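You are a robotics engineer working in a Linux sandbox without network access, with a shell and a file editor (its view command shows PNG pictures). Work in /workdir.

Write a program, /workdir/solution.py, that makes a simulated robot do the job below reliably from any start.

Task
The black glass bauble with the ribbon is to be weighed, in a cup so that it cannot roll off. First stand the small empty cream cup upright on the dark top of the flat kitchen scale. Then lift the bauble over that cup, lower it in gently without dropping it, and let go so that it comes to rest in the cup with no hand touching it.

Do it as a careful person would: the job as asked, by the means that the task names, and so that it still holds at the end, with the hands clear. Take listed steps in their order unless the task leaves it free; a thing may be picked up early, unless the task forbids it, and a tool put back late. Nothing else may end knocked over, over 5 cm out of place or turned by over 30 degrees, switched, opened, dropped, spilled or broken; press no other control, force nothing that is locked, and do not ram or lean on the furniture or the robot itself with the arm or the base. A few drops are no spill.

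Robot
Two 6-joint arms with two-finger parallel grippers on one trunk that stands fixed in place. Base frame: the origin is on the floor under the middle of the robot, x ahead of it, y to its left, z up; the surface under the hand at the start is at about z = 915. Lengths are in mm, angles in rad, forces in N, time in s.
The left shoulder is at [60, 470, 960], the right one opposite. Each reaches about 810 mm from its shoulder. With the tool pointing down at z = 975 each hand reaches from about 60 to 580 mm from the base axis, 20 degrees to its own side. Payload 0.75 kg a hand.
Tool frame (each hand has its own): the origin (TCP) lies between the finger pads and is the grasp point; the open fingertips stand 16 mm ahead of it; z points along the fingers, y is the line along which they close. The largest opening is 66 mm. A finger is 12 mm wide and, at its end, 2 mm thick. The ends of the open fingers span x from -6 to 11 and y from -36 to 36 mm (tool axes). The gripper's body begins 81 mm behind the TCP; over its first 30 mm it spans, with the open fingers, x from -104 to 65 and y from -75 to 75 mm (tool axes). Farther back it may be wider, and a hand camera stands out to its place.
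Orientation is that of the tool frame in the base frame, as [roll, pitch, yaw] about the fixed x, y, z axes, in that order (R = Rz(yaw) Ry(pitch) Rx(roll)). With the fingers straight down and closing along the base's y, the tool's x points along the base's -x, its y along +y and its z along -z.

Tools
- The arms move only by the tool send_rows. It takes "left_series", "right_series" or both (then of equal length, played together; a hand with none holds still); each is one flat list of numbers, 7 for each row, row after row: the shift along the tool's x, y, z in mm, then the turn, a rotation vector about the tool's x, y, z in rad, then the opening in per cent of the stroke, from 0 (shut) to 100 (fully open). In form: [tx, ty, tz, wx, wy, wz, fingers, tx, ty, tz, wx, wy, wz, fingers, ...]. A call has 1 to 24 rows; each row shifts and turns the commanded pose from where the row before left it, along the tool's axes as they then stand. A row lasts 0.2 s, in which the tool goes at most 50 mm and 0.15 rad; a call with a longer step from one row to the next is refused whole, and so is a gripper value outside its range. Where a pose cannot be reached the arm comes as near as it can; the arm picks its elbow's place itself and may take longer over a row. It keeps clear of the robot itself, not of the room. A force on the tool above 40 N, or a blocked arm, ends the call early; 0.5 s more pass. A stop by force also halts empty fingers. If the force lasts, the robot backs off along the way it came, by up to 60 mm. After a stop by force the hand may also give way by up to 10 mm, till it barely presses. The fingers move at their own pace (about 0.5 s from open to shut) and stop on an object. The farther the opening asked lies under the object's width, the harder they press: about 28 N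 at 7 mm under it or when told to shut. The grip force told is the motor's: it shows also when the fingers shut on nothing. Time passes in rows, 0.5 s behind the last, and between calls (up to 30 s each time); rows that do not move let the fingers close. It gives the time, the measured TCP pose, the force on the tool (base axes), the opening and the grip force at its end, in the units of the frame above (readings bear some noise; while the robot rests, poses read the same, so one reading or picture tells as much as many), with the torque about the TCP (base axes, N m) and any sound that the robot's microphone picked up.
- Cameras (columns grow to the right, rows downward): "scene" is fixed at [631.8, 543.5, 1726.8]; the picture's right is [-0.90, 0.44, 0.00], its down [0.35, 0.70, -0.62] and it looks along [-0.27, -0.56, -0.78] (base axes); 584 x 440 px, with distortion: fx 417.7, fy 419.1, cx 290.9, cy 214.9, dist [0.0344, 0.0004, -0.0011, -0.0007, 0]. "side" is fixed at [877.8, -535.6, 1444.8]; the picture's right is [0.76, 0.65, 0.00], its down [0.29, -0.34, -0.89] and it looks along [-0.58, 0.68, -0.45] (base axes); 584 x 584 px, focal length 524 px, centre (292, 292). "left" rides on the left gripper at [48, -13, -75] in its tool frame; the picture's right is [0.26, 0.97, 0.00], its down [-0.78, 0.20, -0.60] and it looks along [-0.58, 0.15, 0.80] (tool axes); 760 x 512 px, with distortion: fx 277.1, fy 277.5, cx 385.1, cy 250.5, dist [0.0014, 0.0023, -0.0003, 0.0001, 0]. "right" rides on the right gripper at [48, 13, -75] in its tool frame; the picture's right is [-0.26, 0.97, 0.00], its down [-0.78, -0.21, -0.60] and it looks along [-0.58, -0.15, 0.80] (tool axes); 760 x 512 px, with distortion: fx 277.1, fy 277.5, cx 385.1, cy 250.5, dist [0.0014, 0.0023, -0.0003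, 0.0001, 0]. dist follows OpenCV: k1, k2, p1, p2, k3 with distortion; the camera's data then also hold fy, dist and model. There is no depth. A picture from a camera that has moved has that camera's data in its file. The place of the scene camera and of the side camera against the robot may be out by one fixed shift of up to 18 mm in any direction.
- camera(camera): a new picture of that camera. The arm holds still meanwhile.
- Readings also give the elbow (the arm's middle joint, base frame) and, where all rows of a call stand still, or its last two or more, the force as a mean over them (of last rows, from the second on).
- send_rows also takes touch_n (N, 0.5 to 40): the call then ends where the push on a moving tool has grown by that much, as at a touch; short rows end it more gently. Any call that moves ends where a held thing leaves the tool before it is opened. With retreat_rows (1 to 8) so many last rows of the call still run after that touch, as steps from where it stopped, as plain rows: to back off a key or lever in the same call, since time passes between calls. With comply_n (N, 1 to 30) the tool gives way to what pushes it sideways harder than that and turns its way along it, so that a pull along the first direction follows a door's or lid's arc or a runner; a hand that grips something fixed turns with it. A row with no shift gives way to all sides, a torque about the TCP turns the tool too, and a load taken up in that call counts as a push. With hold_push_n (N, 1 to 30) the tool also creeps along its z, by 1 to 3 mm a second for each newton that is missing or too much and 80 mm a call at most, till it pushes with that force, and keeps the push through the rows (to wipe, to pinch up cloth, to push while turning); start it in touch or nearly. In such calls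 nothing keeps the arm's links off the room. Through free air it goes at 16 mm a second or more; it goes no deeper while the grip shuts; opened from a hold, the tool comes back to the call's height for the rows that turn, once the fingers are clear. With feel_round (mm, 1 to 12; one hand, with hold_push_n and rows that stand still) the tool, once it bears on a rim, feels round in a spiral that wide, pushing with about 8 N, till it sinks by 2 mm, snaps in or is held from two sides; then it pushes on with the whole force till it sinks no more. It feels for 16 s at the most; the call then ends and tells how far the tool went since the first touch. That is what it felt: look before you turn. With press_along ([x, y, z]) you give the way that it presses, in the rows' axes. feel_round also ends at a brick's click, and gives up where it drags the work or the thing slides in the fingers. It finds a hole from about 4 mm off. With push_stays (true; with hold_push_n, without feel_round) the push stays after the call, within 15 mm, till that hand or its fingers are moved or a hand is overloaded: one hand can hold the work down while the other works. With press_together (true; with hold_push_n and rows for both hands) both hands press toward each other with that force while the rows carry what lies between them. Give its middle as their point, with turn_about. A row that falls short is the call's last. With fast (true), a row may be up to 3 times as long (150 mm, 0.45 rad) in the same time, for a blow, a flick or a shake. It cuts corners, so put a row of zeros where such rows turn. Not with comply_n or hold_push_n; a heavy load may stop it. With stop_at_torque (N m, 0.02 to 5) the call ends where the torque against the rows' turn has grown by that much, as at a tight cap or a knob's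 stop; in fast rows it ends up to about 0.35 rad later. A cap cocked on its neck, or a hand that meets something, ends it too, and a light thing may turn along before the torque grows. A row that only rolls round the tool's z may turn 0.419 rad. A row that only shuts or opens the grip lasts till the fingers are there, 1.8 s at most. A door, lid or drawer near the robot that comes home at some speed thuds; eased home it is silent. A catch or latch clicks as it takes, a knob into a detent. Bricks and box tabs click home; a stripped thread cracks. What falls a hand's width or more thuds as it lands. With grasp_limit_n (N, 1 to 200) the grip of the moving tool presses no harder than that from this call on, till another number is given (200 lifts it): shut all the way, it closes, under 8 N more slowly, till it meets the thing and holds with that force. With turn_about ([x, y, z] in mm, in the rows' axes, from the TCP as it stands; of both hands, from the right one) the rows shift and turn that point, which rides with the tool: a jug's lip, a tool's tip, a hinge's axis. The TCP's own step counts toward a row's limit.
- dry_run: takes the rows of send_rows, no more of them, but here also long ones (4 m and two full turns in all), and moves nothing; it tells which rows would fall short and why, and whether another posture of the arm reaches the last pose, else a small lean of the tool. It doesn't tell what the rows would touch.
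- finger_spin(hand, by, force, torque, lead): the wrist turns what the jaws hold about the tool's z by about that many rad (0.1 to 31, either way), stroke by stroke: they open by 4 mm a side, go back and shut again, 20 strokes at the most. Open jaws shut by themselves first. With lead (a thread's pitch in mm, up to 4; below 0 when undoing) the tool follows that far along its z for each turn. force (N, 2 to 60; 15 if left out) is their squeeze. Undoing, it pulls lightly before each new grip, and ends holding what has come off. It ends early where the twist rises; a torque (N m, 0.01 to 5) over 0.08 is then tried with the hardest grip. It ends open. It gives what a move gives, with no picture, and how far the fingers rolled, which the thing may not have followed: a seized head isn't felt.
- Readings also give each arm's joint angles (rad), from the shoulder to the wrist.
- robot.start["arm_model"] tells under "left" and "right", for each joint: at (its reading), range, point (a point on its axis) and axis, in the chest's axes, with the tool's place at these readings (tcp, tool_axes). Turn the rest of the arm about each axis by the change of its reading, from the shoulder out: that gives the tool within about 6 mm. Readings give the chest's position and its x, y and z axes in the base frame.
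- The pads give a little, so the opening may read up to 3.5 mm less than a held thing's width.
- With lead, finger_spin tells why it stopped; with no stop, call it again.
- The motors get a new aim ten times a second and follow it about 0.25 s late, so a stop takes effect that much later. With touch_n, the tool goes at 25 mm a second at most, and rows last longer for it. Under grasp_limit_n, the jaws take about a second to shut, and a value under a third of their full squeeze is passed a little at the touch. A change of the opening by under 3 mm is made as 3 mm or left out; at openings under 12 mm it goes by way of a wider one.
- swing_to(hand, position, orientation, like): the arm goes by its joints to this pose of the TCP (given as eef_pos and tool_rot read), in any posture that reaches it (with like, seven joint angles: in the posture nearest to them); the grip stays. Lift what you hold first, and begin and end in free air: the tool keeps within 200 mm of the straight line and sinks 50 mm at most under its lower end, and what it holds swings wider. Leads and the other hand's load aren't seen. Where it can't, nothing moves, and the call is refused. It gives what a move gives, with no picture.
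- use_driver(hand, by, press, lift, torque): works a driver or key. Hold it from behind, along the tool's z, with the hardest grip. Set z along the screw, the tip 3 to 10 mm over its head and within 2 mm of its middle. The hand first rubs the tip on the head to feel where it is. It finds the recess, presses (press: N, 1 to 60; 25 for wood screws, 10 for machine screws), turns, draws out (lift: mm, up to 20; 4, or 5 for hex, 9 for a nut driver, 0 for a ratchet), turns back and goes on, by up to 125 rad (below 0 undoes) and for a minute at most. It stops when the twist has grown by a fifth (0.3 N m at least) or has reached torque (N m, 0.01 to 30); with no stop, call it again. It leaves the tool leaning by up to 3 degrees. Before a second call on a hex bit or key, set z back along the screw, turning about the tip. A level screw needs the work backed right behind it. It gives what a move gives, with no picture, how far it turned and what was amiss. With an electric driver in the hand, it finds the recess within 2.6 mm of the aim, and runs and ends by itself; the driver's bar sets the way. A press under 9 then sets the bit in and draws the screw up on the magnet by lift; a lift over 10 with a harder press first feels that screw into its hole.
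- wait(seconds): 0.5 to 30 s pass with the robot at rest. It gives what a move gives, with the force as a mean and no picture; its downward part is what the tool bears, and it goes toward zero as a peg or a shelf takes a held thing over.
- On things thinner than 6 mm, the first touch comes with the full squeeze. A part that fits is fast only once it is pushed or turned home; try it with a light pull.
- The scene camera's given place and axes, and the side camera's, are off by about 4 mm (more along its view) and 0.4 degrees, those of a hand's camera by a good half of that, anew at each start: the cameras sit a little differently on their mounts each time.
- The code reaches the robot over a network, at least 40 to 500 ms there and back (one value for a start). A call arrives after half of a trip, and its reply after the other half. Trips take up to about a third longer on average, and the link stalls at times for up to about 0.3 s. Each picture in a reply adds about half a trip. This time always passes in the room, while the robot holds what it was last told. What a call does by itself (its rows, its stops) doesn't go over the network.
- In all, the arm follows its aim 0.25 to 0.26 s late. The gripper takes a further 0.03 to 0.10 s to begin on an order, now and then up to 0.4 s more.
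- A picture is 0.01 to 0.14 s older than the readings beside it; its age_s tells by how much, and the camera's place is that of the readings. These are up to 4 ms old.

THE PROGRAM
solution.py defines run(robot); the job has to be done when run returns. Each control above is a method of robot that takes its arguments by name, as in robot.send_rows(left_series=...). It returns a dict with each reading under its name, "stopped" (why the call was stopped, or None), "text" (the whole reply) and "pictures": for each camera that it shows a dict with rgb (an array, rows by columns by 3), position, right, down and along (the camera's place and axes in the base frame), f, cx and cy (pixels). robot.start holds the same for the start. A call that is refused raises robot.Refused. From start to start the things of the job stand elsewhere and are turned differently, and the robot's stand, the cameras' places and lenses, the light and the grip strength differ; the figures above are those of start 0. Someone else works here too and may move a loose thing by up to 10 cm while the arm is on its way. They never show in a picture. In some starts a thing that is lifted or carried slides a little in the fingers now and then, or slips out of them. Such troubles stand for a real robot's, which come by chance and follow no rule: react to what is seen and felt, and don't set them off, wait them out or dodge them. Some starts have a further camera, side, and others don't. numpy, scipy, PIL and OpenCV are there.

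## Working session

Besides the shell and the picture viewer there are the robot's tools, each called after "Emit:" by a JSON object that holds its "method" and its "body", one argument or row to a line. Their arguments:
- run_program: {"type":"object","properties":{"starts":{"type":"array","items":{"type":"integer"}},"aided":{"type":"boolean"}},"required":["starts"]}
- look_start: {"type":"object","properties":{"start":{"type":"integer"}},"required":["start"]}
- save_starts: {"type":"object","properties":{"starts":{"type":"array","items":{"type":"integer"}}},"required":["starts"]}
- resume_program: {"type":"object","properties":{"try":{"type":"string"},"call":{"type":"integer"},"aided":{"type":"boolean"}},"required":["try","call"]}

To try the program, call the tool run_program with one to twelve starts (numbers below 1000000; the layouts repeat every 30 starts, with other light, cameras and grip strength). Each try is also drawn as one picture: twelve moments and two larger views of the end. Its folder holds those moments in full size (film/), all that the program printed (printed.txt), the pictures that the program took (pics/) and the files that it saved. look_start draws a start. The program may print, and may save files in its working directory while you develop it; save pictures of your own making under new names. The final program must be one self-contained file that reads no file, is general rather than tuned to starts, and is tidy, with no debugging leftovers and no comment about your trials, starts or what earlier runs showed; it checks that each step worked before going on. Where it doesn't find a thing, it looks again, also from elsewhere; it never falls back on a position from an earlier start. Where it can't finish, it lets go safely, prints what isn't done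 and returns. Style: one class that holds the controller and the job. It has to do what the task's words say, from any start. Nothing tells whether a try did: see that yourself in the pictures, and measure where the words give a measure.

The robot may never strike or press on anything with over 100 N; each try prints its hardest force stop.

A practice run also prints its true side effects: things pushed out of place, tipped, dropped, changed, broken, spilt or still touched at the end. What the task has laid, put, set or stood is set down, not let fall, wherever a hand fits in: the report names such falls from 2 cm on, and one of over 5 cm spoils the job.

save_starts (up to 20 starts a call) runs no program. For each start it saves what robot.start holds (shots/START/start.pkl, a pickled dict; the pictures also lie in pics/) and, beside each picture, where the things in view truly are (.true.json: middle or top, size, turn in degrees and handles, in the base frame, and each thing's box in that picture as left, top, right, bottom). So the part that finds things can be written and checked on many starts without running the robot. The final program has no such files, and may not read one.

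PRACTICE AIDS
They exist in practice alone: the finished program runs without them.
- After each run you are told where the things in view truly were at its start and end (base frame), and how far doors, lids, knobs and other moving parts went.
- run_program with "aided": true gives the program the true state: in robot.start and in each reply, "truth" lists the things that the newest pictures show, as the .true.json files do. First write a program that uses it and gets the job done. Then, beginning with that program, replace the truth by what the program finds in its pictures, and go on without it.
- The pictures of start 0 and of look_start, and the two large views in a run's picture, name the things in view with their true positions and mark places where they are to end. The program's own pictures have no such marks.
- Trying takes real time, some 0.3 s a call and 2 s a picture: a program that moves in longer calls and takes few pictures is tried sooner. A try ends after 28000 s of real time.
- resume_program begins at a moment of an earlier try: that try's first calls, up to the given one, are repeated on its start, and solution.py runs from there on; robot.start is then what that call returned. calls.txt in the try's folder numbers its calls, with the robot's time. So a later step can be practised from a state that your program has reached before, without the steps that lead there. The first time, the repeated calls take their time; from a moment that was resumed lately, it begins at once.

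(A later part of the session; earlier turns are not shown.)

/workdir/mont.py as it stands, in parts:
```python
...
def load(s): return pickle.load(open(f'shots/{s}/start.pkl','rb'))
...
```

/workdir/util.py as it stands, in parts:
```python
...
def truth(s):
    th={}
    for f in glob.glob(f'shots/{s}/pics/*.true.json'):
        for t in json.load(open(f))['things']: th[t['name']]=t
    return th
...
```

```bash
cd /workdir && cat util.py mont.py; python - <<'E'
import pickle
st=pickle.load(open('shots/0/start.pkl','rb'))
print(st.keys()); print(st['arm_model']); print(st['text'][:1500] if 'text' in st else '')
E
python - <<'E'
import sys; sys.path.insert(0,'/workdir')
from util import *
import numpy as np
for s in range(30):
    T=truth(s)
    c=T['tasting cup']['centre'];b=T['glass bauble']['centre'];p=T['kitchen scale pan']['top']
    f=lambda q:'(%4.0f %4.0f) L%4.0f R%4.0f'%(q[0],q[1],np.hypot(q[0]-60,q[1]-470),np.hypot(q[0]-60,q[1]+470))
    print(s,'cup',f(c),'| bauble',f(b),'| pan',f(p), len(T))
E
```

```text
import pickle,json,glob,os,cv2,numpy as np
from mont import load,mont,lab
def truth(s):
    th={}
    for f in glob.glob(f'shots/{s}/pics/*.true.json'):
        for t in json.load(open(f))['things']: th[t['name']]=t
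    return th
def truthcam(s,c):
    return {t['name']:t for t in json.load(open(f'shots/{s}/pics/000_{c}.true.json'))['things']}
def proj(p,X):
    X=np.asarray(X,float)-p['position']
    z=X@p['along'];x=X@p['right']/z;y=X@p['down']/z
    d=p.get('dist')
    if d is not None:
        r2=x*x+y*y;k=1+d[0]*r2+d[1]*r2*r2+d[4]*r2**3
        x,y=x*k+2*d[2]*x*y+d[3]*(r2+2*x*x),y*k+d[2]*(r2+2*y*y)+2*d[3]*x*y
    return np.stack([p['f']*x+p['cx'],p.get('fy',p['f'])*y+p['cy']],-1)
import pickle,sys,cv2,numpy as np
def load(s): return pickle.load(open(f'shots/{s}/start.pkl','rb'))
def mont(ims,cols,name):
    h=max(i.shape[0] for i in ims);w=max(i.shape[1] for i in ims)
    rows=(len(ims)+cols-1)//cols
    M=np.zeros((rows*h,cols*w,3),np.uint8)
    for k,i in enumerate(ims):
        r,c=divmod(k,cols);M[r*h:r*h+i.shape[0],c*w:c*w+i.shape[1]]=i
    cv2.imwrite(name,M[...,::-1])
def lab(im,t):
    im=np.ascontiguousarray(im).copy();cv2.putText(im,str(t),(5,20),0,0.7,(0,255,255),2);return im
if __name__=='__main__':
    for cam in ('scene','side'):
        for a in range(0,36,9):
            mont([lab(load(s)['pictures'][cam]['rgb'],s) for s in range(a,a+9)],3,f'v/{cam}{a}.png')
dict_keys(['stopped', 'text', 'clock', 'left_eef_pos', 'left_tool_rot', 'left_contact_force', 'left_wrist_torque', 'left_grip_width', 'left_finger_force', 'left_joint angles', 'left_elbow', 'right_eef_pos', 'right_tool_rot', 'right_contact_force', 'right_wrist_torque', 'right_grip_width', 'right_finger_force', 'right_joint angles', 'right_elbow', 'chest position', 'chest axes', 'pictures', 'arm_model'])
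{'left': {'at': [0.86743, 0.16371, 0.0, 0.98873, 0.00105, 1.9991, 0.86656], 'range': [[-3.05433, 3.05433], [-1.81514, 1.22173], [0.0, 0.0], [0.03491, 3.10669], [-3.05433, 3.05433], [-1.8326, 2.19911], [-3.05433, 3.05433]], 'point': [[60.0, 470.0, -48.0], [60.0, 470.0, 0.0], [60.0, 470.0, 0.0], [129.6, 387.9, 286.3], [247.8, 248.5, 367.5], [306.9, 178.8, 408.2], [306.2, 179.5, 303.4]], 'axis': [[0.0, 0.0, -1.0], [0.7627, 0.6468, 0.0], [0.0, 0.0, 0.0], [0.7627, 0.6468, 0.0], [-0.591, 0.6969, -0.4063], [0.7629, 0.6465, -0.0009], [0.0071, -0.0069, 1.0]], 'slides': [False, False, False, False, False, False, False], 'tcp': [305.6, 180.2, 208.4], 'tool_axes': [[-1.0, 0.0004, 0.0063], [0.0004, 1.0, 0.0069], [-0.0063, 0.0069, -1.0]]}, 'right': {'at': [1.04493, 0.31503, 0.0, 0.76725, -0.00017, 2.07118, 1.04266], 'range': [[-3.05433, 3.05433], [-1.81514, 1.22173], [0.0, 0.0], [0.03491, 3.10669], [-3.05433, 3.05433], [-1.8326, 2.19911], [-3.05433, 3.05433]], 'point': [[60.0, -470.0, -48.1], [60.0, -470.0, 0.0], [60.0, -470.0, 0.0], [135.1, -340.6, 266.8], [223.7, -187.9, 360.7], [268.0, -111.5, 407.6], [267.4, -112.6, 302.9]], 'axis': [[0.0, 0.0, 1.0], [-0.8649, 0.5019, 0.0], [0.0, 0.0, 0.0], [-0.8649, 0.5019, 0.0], [0.4432, 0.7637, 0.4694], [-0.8649, 0.502, -0.0002], [-0.0057, -0.0103, -0.9999]], 'slides': [False, False, False, False, False, False, False], 'tcp': [266.9, -113.6, 207.9], 'tool_axes': [[-1.0, -0.0013, 0.0049], [-0.0014, 0.9999, -0.0103], [-0.0049, -0.0103, -0.9999]]}}
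clock: 0.0
left_eef_pos: [305.7, 180.1, 1168.4]
left_tool_rot: [3.135, -0.007, 3.141]
left_contact_force: [0.9, -0.2, 1.7]
left_wrist_torque: [0.09, 0.04, -0.03]
left_grip_width: 65.9
left_finger_force: 0.1
left_joint angles: [0.867, 0.164, 0.0, 0.988, 0.002, 1.998, 0.867]
left_elbow: [130.1, 388.1, 1246.0]
right_eef_pos: [266.8, -113.9, 1167.9]
right_tool_rot: [-3.131, -0.005, -3.14]
right_contact_force: [0.3, -0.1, -0.3]
right_wrist_torque: [0.07, 0.01, -0.01]
right_grip_width: 65.9
right_finger_force: 0.0
right_joint angles: [1.045, 0.314, 0.0, 0.768, 0.0, 2.072, 1.042]
right_elbow: [135.1, -341.1, 1227.0]
chest position: [-0.2, -0.1, 959.8]
chest axes: [[1.0, -0.0004, 0.0], [0.0004, 1.0, 0.0], [0.0, 0.0, 1.0]]
0 cup ( 421 -199) L 760 R 451 | bauble ( 625  314) L 586 R 966 | pan ( 550   83) L 624 R 739 5
1 cup ( 419 -316) L 864 R 391 | bauble ( 367   44) L 525 R 599 | pan ( 550 -149) L 789 R 586 8
2 cup ( 464 -268) L 841 R 452 | bauble ( 432  262) L 426 R 821 | pan ( 510  -68) L 701 R 603 5
3 cup ( 404  -33) L 609 R 556 | bauble ( 460  404) L 405 R 961 | pan ( 600  135) L 635 R 811 7
4 cup ( 391   -3) L 577 R 572 | bauble ( 364  334) L 333 R 860 | pan ( 550  124) L 600 R 770 9
5 cup ( 506 -302) L 892 R 477 | bauble ( 450  100) L 538 R 691 | pan ( 469 -118) L 716 R 540 6
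6 cup ( 405 -111) L 676 R 498 | bauble ( 600  267) L 577 R 914 | pan ( 600   92) L 659 R 779 5
7 cup ( 452 -371) L 928 R 404 | bauble ( 300  181) L 376 R 694 | pan ( 488  -68) L 687 R 587 6
8 cup ( 377   13) L 556 R 578 | bauble ( 410  385) L 360 R 924 | pan ( 550  200) L 559 R 830 8
9 cup ( 494 -234) L 827 R 494 | bauble ( 445  201) L 470 R 774 | pan ( 408  -68) L 641 R 532 6
10 cup ( 585 -244) L 886 R 572 | bauble ( 538  250) L 526 R 864 | pan ( 600   10) L 709 R 722 6
11 cup ( 464 -359) L 922 R 419 | bauble ( 397  247) L 404 R 792 | pan ( 427  -68) L 651 R 544 5
12 cup ( 472 -392) L 955 R 419 | bauble ( 467  269) L 454 R 844 | pan ( 497  -68) L 693 R 594 8
13 cup ( 582 -216) L 862 R 581 | bauble ( 585  168) L 606 R 826 | pan ( 540  -18) L 685 R 659 5
14 cup ( 612 -191) L 861 R 619 | bauble ( 443  414) L 387 R 963 | pan ( 550   61) L 638 R 723 8
15 cup ( 486  -63) L 682 R 589 | bauble ( 535  338) L 493 R 937 | pan ( 550  145) L 588 R 786 8
16 cup ( 600 -290) L 932 R 569 | bauble ( 610  172) L 626 R 845 | pan ( 600  -66) L 761 R 674 3
17 cup ( 409 -108) L 675 R 503 | bauble ( 420  317) L 391 R 865 | pan ( 550   87) L 622 R 742 5
18 cup ( 461 -237) L 813 R 464 | bauble ( 527  219) L 530 R 832 | pan ( 496   32) L 618 R 665 5
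19 cup ( 533 -184) L 807 R 553 | bauble ( 402  283) L 390 R 827 | pan ( 550   72) L 631 R 731 5
20 cup ( 367 -203) L 740 R 407 | bauble ( 324  180) L 392 R 702 | pan ( 432  -18) L 614 R 585 6
21 cup ( 501 -478) L1046 R 441 | bauble ( 602  180) L 615 R 846 | pan ( 582 -168) L 824 R 603 6
22 cup ( 534 -284) L 891 R 509 | bauble ( 430  212) L 451 R 776 | pan ( 550 -106) L 756 R 610 8
23 cup ( 455 -266) L 835 R 445 | bauble ( 477  175) L 511 R 768 | pan ( 650  -93) L 816 R 700 4
24 cup ( 526 -129) L 759 R 577 | bauble ( 547  239) L 539 R 860 | pan ( 600   70) L 672 R 764 5
25 cup ( 470  -86) L 691 R 562 | bauble ( 368  240) L 384 R 774 | pan ( 550   83) L 624 R 739 8
26 cup ( 480 -330) L 904 R 443 | bauble ( 459  158) L 507 R 744 | pan ( 596 -168) L 833 R 615 6
27 cup ( 523 -300) L 898 R 493 | bauble ( 403   50) L 542 R 623 | pan ( 550  -77) L 734 R 628 5
28 cup ( 440 -281) L 842 R 424 | bauble ( 551  178) L 571 R 813 | pan ( 600 -134) L 810 R 636 5
29 cup ( 589 -109) L 784 R 640 | bauble ( 457  381) L 407 R 939 | pan ( 600  128) L 639 R 806 7
```

View /workdir/runs/007_start2/film.png

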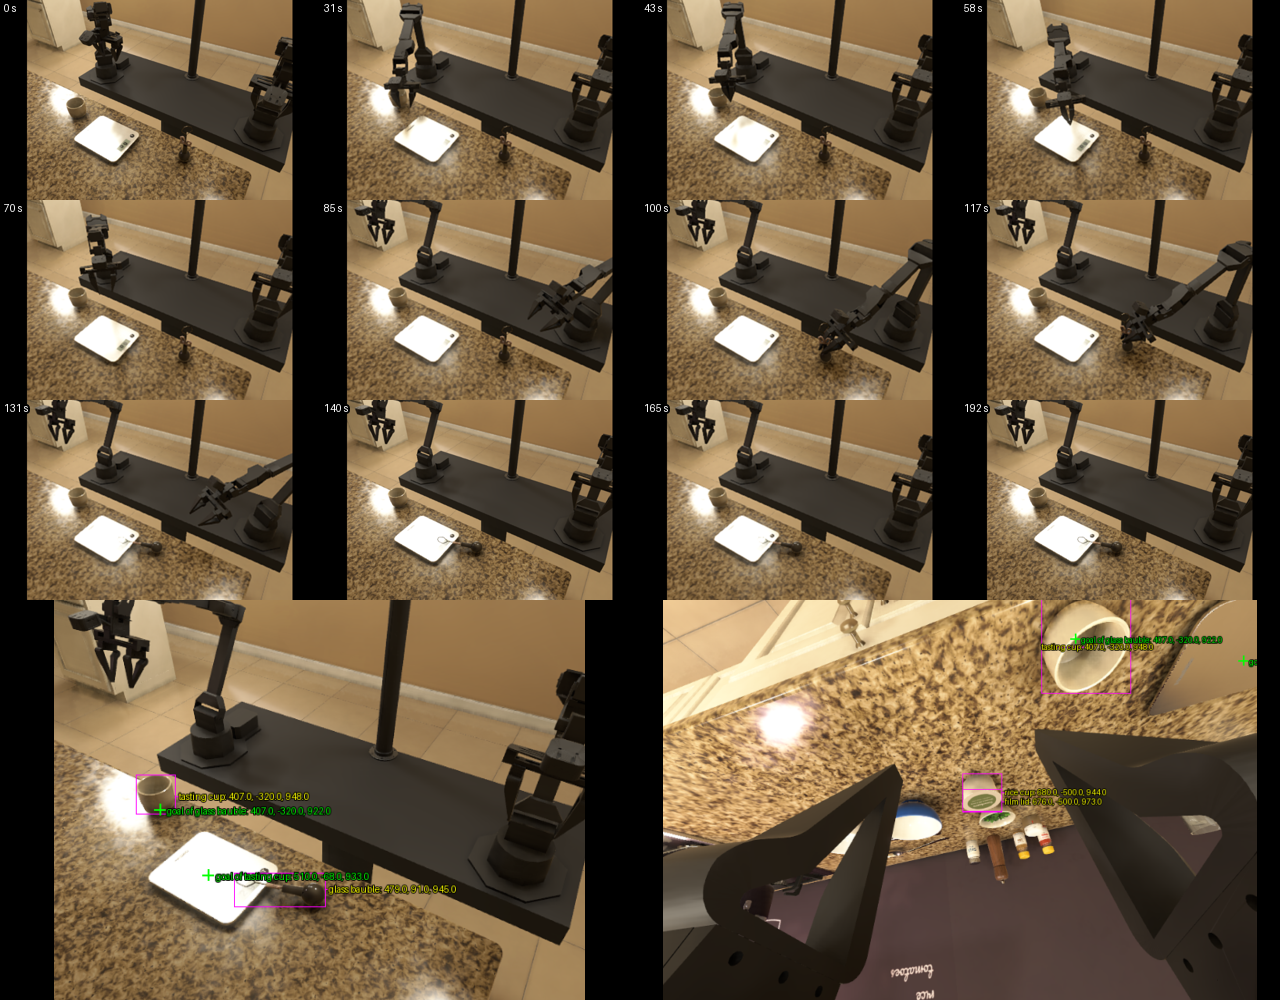

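```bash
cd /workdir && python - <<'E'
from util import *
for s in range(30):
    T=truth(s)
    o=[]
    for k,t in T.items():
        if k in('tasting cup','glass bauble','kitchen scale','kitchen scale pan'):continue
        c=t.get('centre',t.get('top'))
        o.append('%s(%.0f,%.0f,%s)'%(k,c[0],c[1],t.get('foot_top_z',['',''])[1]))
    print(s,' '.join(o))
print(truth(2)['glass bauble'],truth(2)['kitchen scale pan'],truth(2)['kitchen scale'])
E
cat runs/007_start2/printed.txt | head -30
```

```text
0 kitchen scale tare button(495,187,)
1 kitchen scale tare button(495,-45,) film lid(576,-500,) sponge(630,390,) rice cup(580,-500,972.0)
2 kitchen scale tare button(455,36,)
3 kitchen scale tare button(545,239,) film lid(626,-450,) rice cup(630,-450,972.0)
4 kitchen scale tare button(495,228,) film lid(576,-500,) rice cup(580,-500,972.0) sponge(630,390,) cereal bowl(610,-690,983.0)
5 kitchen scale tare button(414,-14,) sponge(630,340,)
6 kitchen scale tare button(545,196,)
7 kitchen scale tare button(433,36,) sponge(630,390,)
8 kitchen scale tare button(495,304,) cereal bowl(610,-580,983.0) film lid(576,-200,) rice cup(580,-200,972.0)
9 kitchen scale tare button(353,36,) sponge(630,390,)
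10 kitchen scale tare button(545,114,) film lid(626,-550,)
11 kitchen scale tare button(372,36,)
12 film lid(576,-500,) sponge(630,390,) kitchen scale tare button(442,36,) rice cup(580,-500,972.0)
13 kitchen scale tare button(485,86,)
14 kitchen scale tare button(495,165,) film lid(576,-450,) rice cup(580,-450,972.0) cereal bowl(610,-640,983.0)
15 kitchen scale tare button(495,249,) film lid(576,-400,) rice cup(580,-400,972.0) cereal bowl(610,-590,983.0)
16 
17 kitchen scale tare button(495,191,)
18 kitchen scale tare button(441,136,)
19 kitchen scale tare button(495,176,)
20 kitchen scale tare button(377,86,) sponge(680,440,)
21 kitchen scale tare button(527,-64,) sponge(630,290,)
22 kitchen scale tare button(495,-2,) film lid(576,-400,) sponge(630,490,) rice cup(580,-400,972.0)
23 kitchen scale tare button(595,11,)
24 kitchen scale tare button(545,174,)
25 kitchen scale tare button(495,187,) film lid(576,-400,) rice cup(580,-400,972.0) cereal bowl(610,-590,983.0)
26 kitchen scale tare button(541,-64,) sponge(630,290,)
27 kitchen scale tare button(495,27,)
28 kitchen scale tare button(545,-30,)
29 kitchen scale tare button(545,232,) film lid(626,-450,) rice cup(630,-450,972.0)
{'name': 'glass bauble', 'centre': [432.0, 262.0, 1005.0], 'size': [45.0, 45.0, 181.0], 'yaw': 38.0, 'tilt': 0, 'foot_top_z': [915.0, 1096.0], 'box': [177, 171, 196, 174]} {'name': 'kitchen scale pan', 'top': [510.0, -68.0, 933.0], 'size': [146.0, 140.0], 'yaw': 180.0} {'name': 'kitchen scale', 'centre': [510.0, -50.0, 924.0], 'size': [170.0, 220.0, 18.0], 'yaw': 180.0, 'tilt': 0, 'foot_top_z': [915.0, 933.0], 'box': [-8, 139, 25, 186]}
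  0 calibrate [(array([ 5.24, -2.56,  0.27]), array([0.23, 1.73, 1.45])), (array([-3.36,  3.08,  8.31]), array([-0.48, -0.08, -2.16]))] ['scene', 'side', 'left', 'right']
  0 search scale r inf True [509.92 -46.96 915.    -0.01   1.     0.  ]
  0 search cup r inf True [ 460.38 -264.82  915.      0.      0.      1.  ]
  0 search bauble r inf True [434.45 261.05 915.     0.     0.     1.  ]
  0 plan cup right hold [ 29.93 -36.7   55.47  -0.42  -0.    -0.91] tilt 25 spot None
  3 look r  tcp [ 395.8 -265.3 1096.2] lag [ 1.2  1.6 -4.5] shift [-0.8  1.2 -0.3] tw [-1.3 -0.   1.4] t/r [25. -2.] F [14.  8.  7.] w 66.0 0.1
  3 watch cup [ 460.98 -266.8   915.86] q 1.14 true [ 464. -268.  915.    0.]
  7 look r  tcp [ 420.5 -250.7 1032. ] lag [-1.2 -1.7  8.2] shift [-3.  -0.4  1. ] tw [-1.3 -0.1  1.6] t/r [25. -5.] F [ 1. -0.  6.] w 44.0 0.1
  7 watch cup [ 457.96 -270.07  916.51] q 1.08 true [ 456. -275.  915.    0.]
  9 look r  tcp [ 443.  -234.2  976.2] lag [-0.7  0.1  7.2] shift [-0.3  1.3 -1.6] tw [-0.8 -0.1  1.6] t/r [25. -5.] F [ 2. -0.  7.] w 44.0 0.0
  9 watch cup [ 462.52 -260.84  914.17] q -0.72 true [ 407. -320.  915.    0.]
 12 look r  tcp [ 442.5 -229.2  977.8] lag [-2.4 -1.7 -0.3] shift [-3.2 -0.1  0. ] tw [-0.9 -0.   1.7] t/r [25. -3.] F [-12.  -8.  -5.] w 44.0 0.0
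 12 watch cup [ 462.72 -269.82  911.17] q -0.66 true [ 407. -320.  915.    0.]
 15 look r  tcp [ 445.  -235.7  973.9] lag [-1.1  1.5  2.6] shift [-3.3  0.2  0.2] tw [-0.8 -0.   1.7] t/r [25. -4.] F [4. 4. 6.] w 44.0 0.1
 15 watch cup [ 453.22 -254.51  915.7 ] q -0.59 true [ 407. -320.  915.    0.]
 20 look r  tcp [ 434.4 -221.   980.7] lag [ -3.9  -0.7 -13.6] shift [-3.   0.1 -0.3] tw [-0.9 -0.   1.7] t/r [25. -3.] F [ 3.  2. -5.] w 44.0 0.0
 20 watch cup [ 440.33 -238.69  915.44] q -0.56 true [ 407. -320.  915.    0.]
 22 look r  tcp [ 437.2 -218.9  981.2] lag [ -2.7  -0.8 -11.9] shift [-1.5  2.2 -1.4] tw [-0.2  0.5  1.9] t/r [26. -4.] F [ 7.  4. -2.] w 0.0 25.3
 22 watch_held hold [ 29.93 -36.7   55.47  -0.42  -0.    -0.91] foot [ 455.6 -251.2  918.4] axis [-0.01  0.    1.  ] q -0.56 true [ 407. -320.  915.    0.]
 25 look r  tcp [ 420.9 -206.5 1003.9] lag [ -2.   -1.2 -13.8] shift [-1.2  2.3 -1.7] tw [-0.3  0.3  1.9] t/r [25. -2.] F [  1.  -0. -10.] w 0.0 25.1
 25 watch_held hold [ 29.93 -36.7   55.47  -0.42  -0.    -0.91] foot [ 439.7 -237.8  940.8] axis [ 0.   -0.01  1.  ] q -0.56 true [ 407. -320.  915.    0.]
 29 look r  tcp [ 415.2 -102.3 1022.8] lag [-2.1 -2.9  2.3] shift [ 0.9  3.4 -2.1] tw [-0.4  0.3  1.8] t/r [25. -3.] F [-11. -14.  -7.] w 0.0 25.0
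 29 watch_held hold [ 29.93 -36.7   55.47  -0.42  -0.    -0.91] foot [ 439.3 -130.2  959.9] axis [0. 0. 1.] q -0.56 true [ 407. -320.  915.    0.]
 29 find_again scale True [509.92 -49.59 915.    -0.01   1.     0.  ] [('scene', 1.08), ('side', 1.31), ('right', -0.27)]
 31 look r  tcp [ 483.8  -34.9 1021.4] lag [-3.2 -1.3  1.8] shift [ 0.8  5.5 -1.9] tw [-0.3  0.7  1.6] t/r [26. -3.] F [-21. -19.  -9.] w 0.0 25.8
 31 watch_held hold [ 29.93 -36.7   55.47  -0.42  -0.    -0.91] foot [507.9 -63.  958.6] axis [0. 0. 1.] q -0.27 true [ 407. -320.  915.    0.]
 33 look r  tcp [ 485.7  -37.1 1021.6] lag [-2.9  0.2  1.5] shift [ 0.9  4.9 -1.6] tw [-0.4  0.6  1.6] t/r [26. -2.] F [-12. -12.  -5.] w 0.0 25.9
 33 watch_held hold [ 29.93 -36.7   55.47  -0.42  -0.    -0.91] foot [509.4 -65.2 958.5] axis [ 0. -0.  1.] q -0.27 true [ 407. -320.  915.    0.]
 38 look r  tcp [485.4 -39.5 998.1] lag [  0.2  -0.4 -25.3] shift [ 0.7  4.4 -1.8] tw [-0.3  0.6  1.7] t/r [25. -2.] F [ 2.  2. -8.] w 0.0 25.2
 38 watch_held hold [ 29.93 -36.7   55.47  -0.42  -0.    -0.91] foot [508.7 -68.2 935.2] axis [0.01 0.01 1.  ] q -0.27 true [ 407. -320.  915.    0.]
```

```bash
cd /workdir && cat t18.py t19.py; OMP_NUM_THREADS=1 python rl.py 007_start2:62,66,68,70,72,76,78,81,99
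```

```text
from rl import *
import core
def share2(values):
    v=values.reshape(len(values),-1);return np.nansum(v,1)/np.maximum(np.isfinite(v).sum(1),.6*v.shape[1])
core.share=share2
R=load_run('006_start2');ims=[]
for e in R.ev[1:3]:
    v=view_of(R,e);p,q=climb(lambda P:cup_likeness(v,P),e['places']['cup'],[3,3,3,0,0,0],10);print(p,q)
    p2,q=climb(lambda P:cup_likeness(v,P),p,[2,2,2,.03,.03,0],10);print(p2,q)
    im=overlay(v,'cup',p);im[np.isnan(v.layers['light']),2]=120
    ims.append(cv2.resize(im[::-1,::-1][130:512,280:700],None,fx=2,fy=2,interpolation=cv2.INTER_CUBIC))
mont(ims,2,'v/a.png')
from rl import *
# neck profile and ball-only fit in close views
def ball(v,P,w=1.0):
    f,a=P[:,:3],unit(P[:,3:]);k=zoom(v,f+30*a);c=bauble_outline(v,f,a)[:,7:39]
    i,o=across(v,c,[-w*k,w*k],.4*w*np.median(k));return share(np.tanh((o-i)/.3))
for d,ns in(('007_start2',(66,68,70,72,76)),('007_start10',(67,70,73,76))):
    R=load_run(d)
    for e in R.ev:
        if e['n'] in ns:
            v=view_of(R,e);p,q=climb(lambda P:ball(v,P,2),e['places']['bauble'],[2,2,2,0,0,0]);p,q=climb(lambda P:ball(v,P,.7),p,[1,1,1,0,0,0],8)
            _,side=facing(v,p[None,:3],UP);side=side[0,0];out=[]
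            for h in(46,52,58,64,70,76):
                s=np.arange(-14,14,.1);I=sample(v,project(v,p[:3]+(h+np.arange(-2,3))[:,None,None]*UP+s[:,None]*side),.7).mean(0);g=np.abs(np.gradient(I))
                a=s[np.nan_to_num(np.where(s<-5.5,g,0)).argmax()];b=s[np.nan_to_num(np.where(s>5.5,g,0)).argmax()];out.append('%4.1f/%4.1f'%((b-a)/2,(a+b)/2))
            print(d,e['n'],p[:3],e['places']['bauble'][:3],'%.2f'%q,*out)
```

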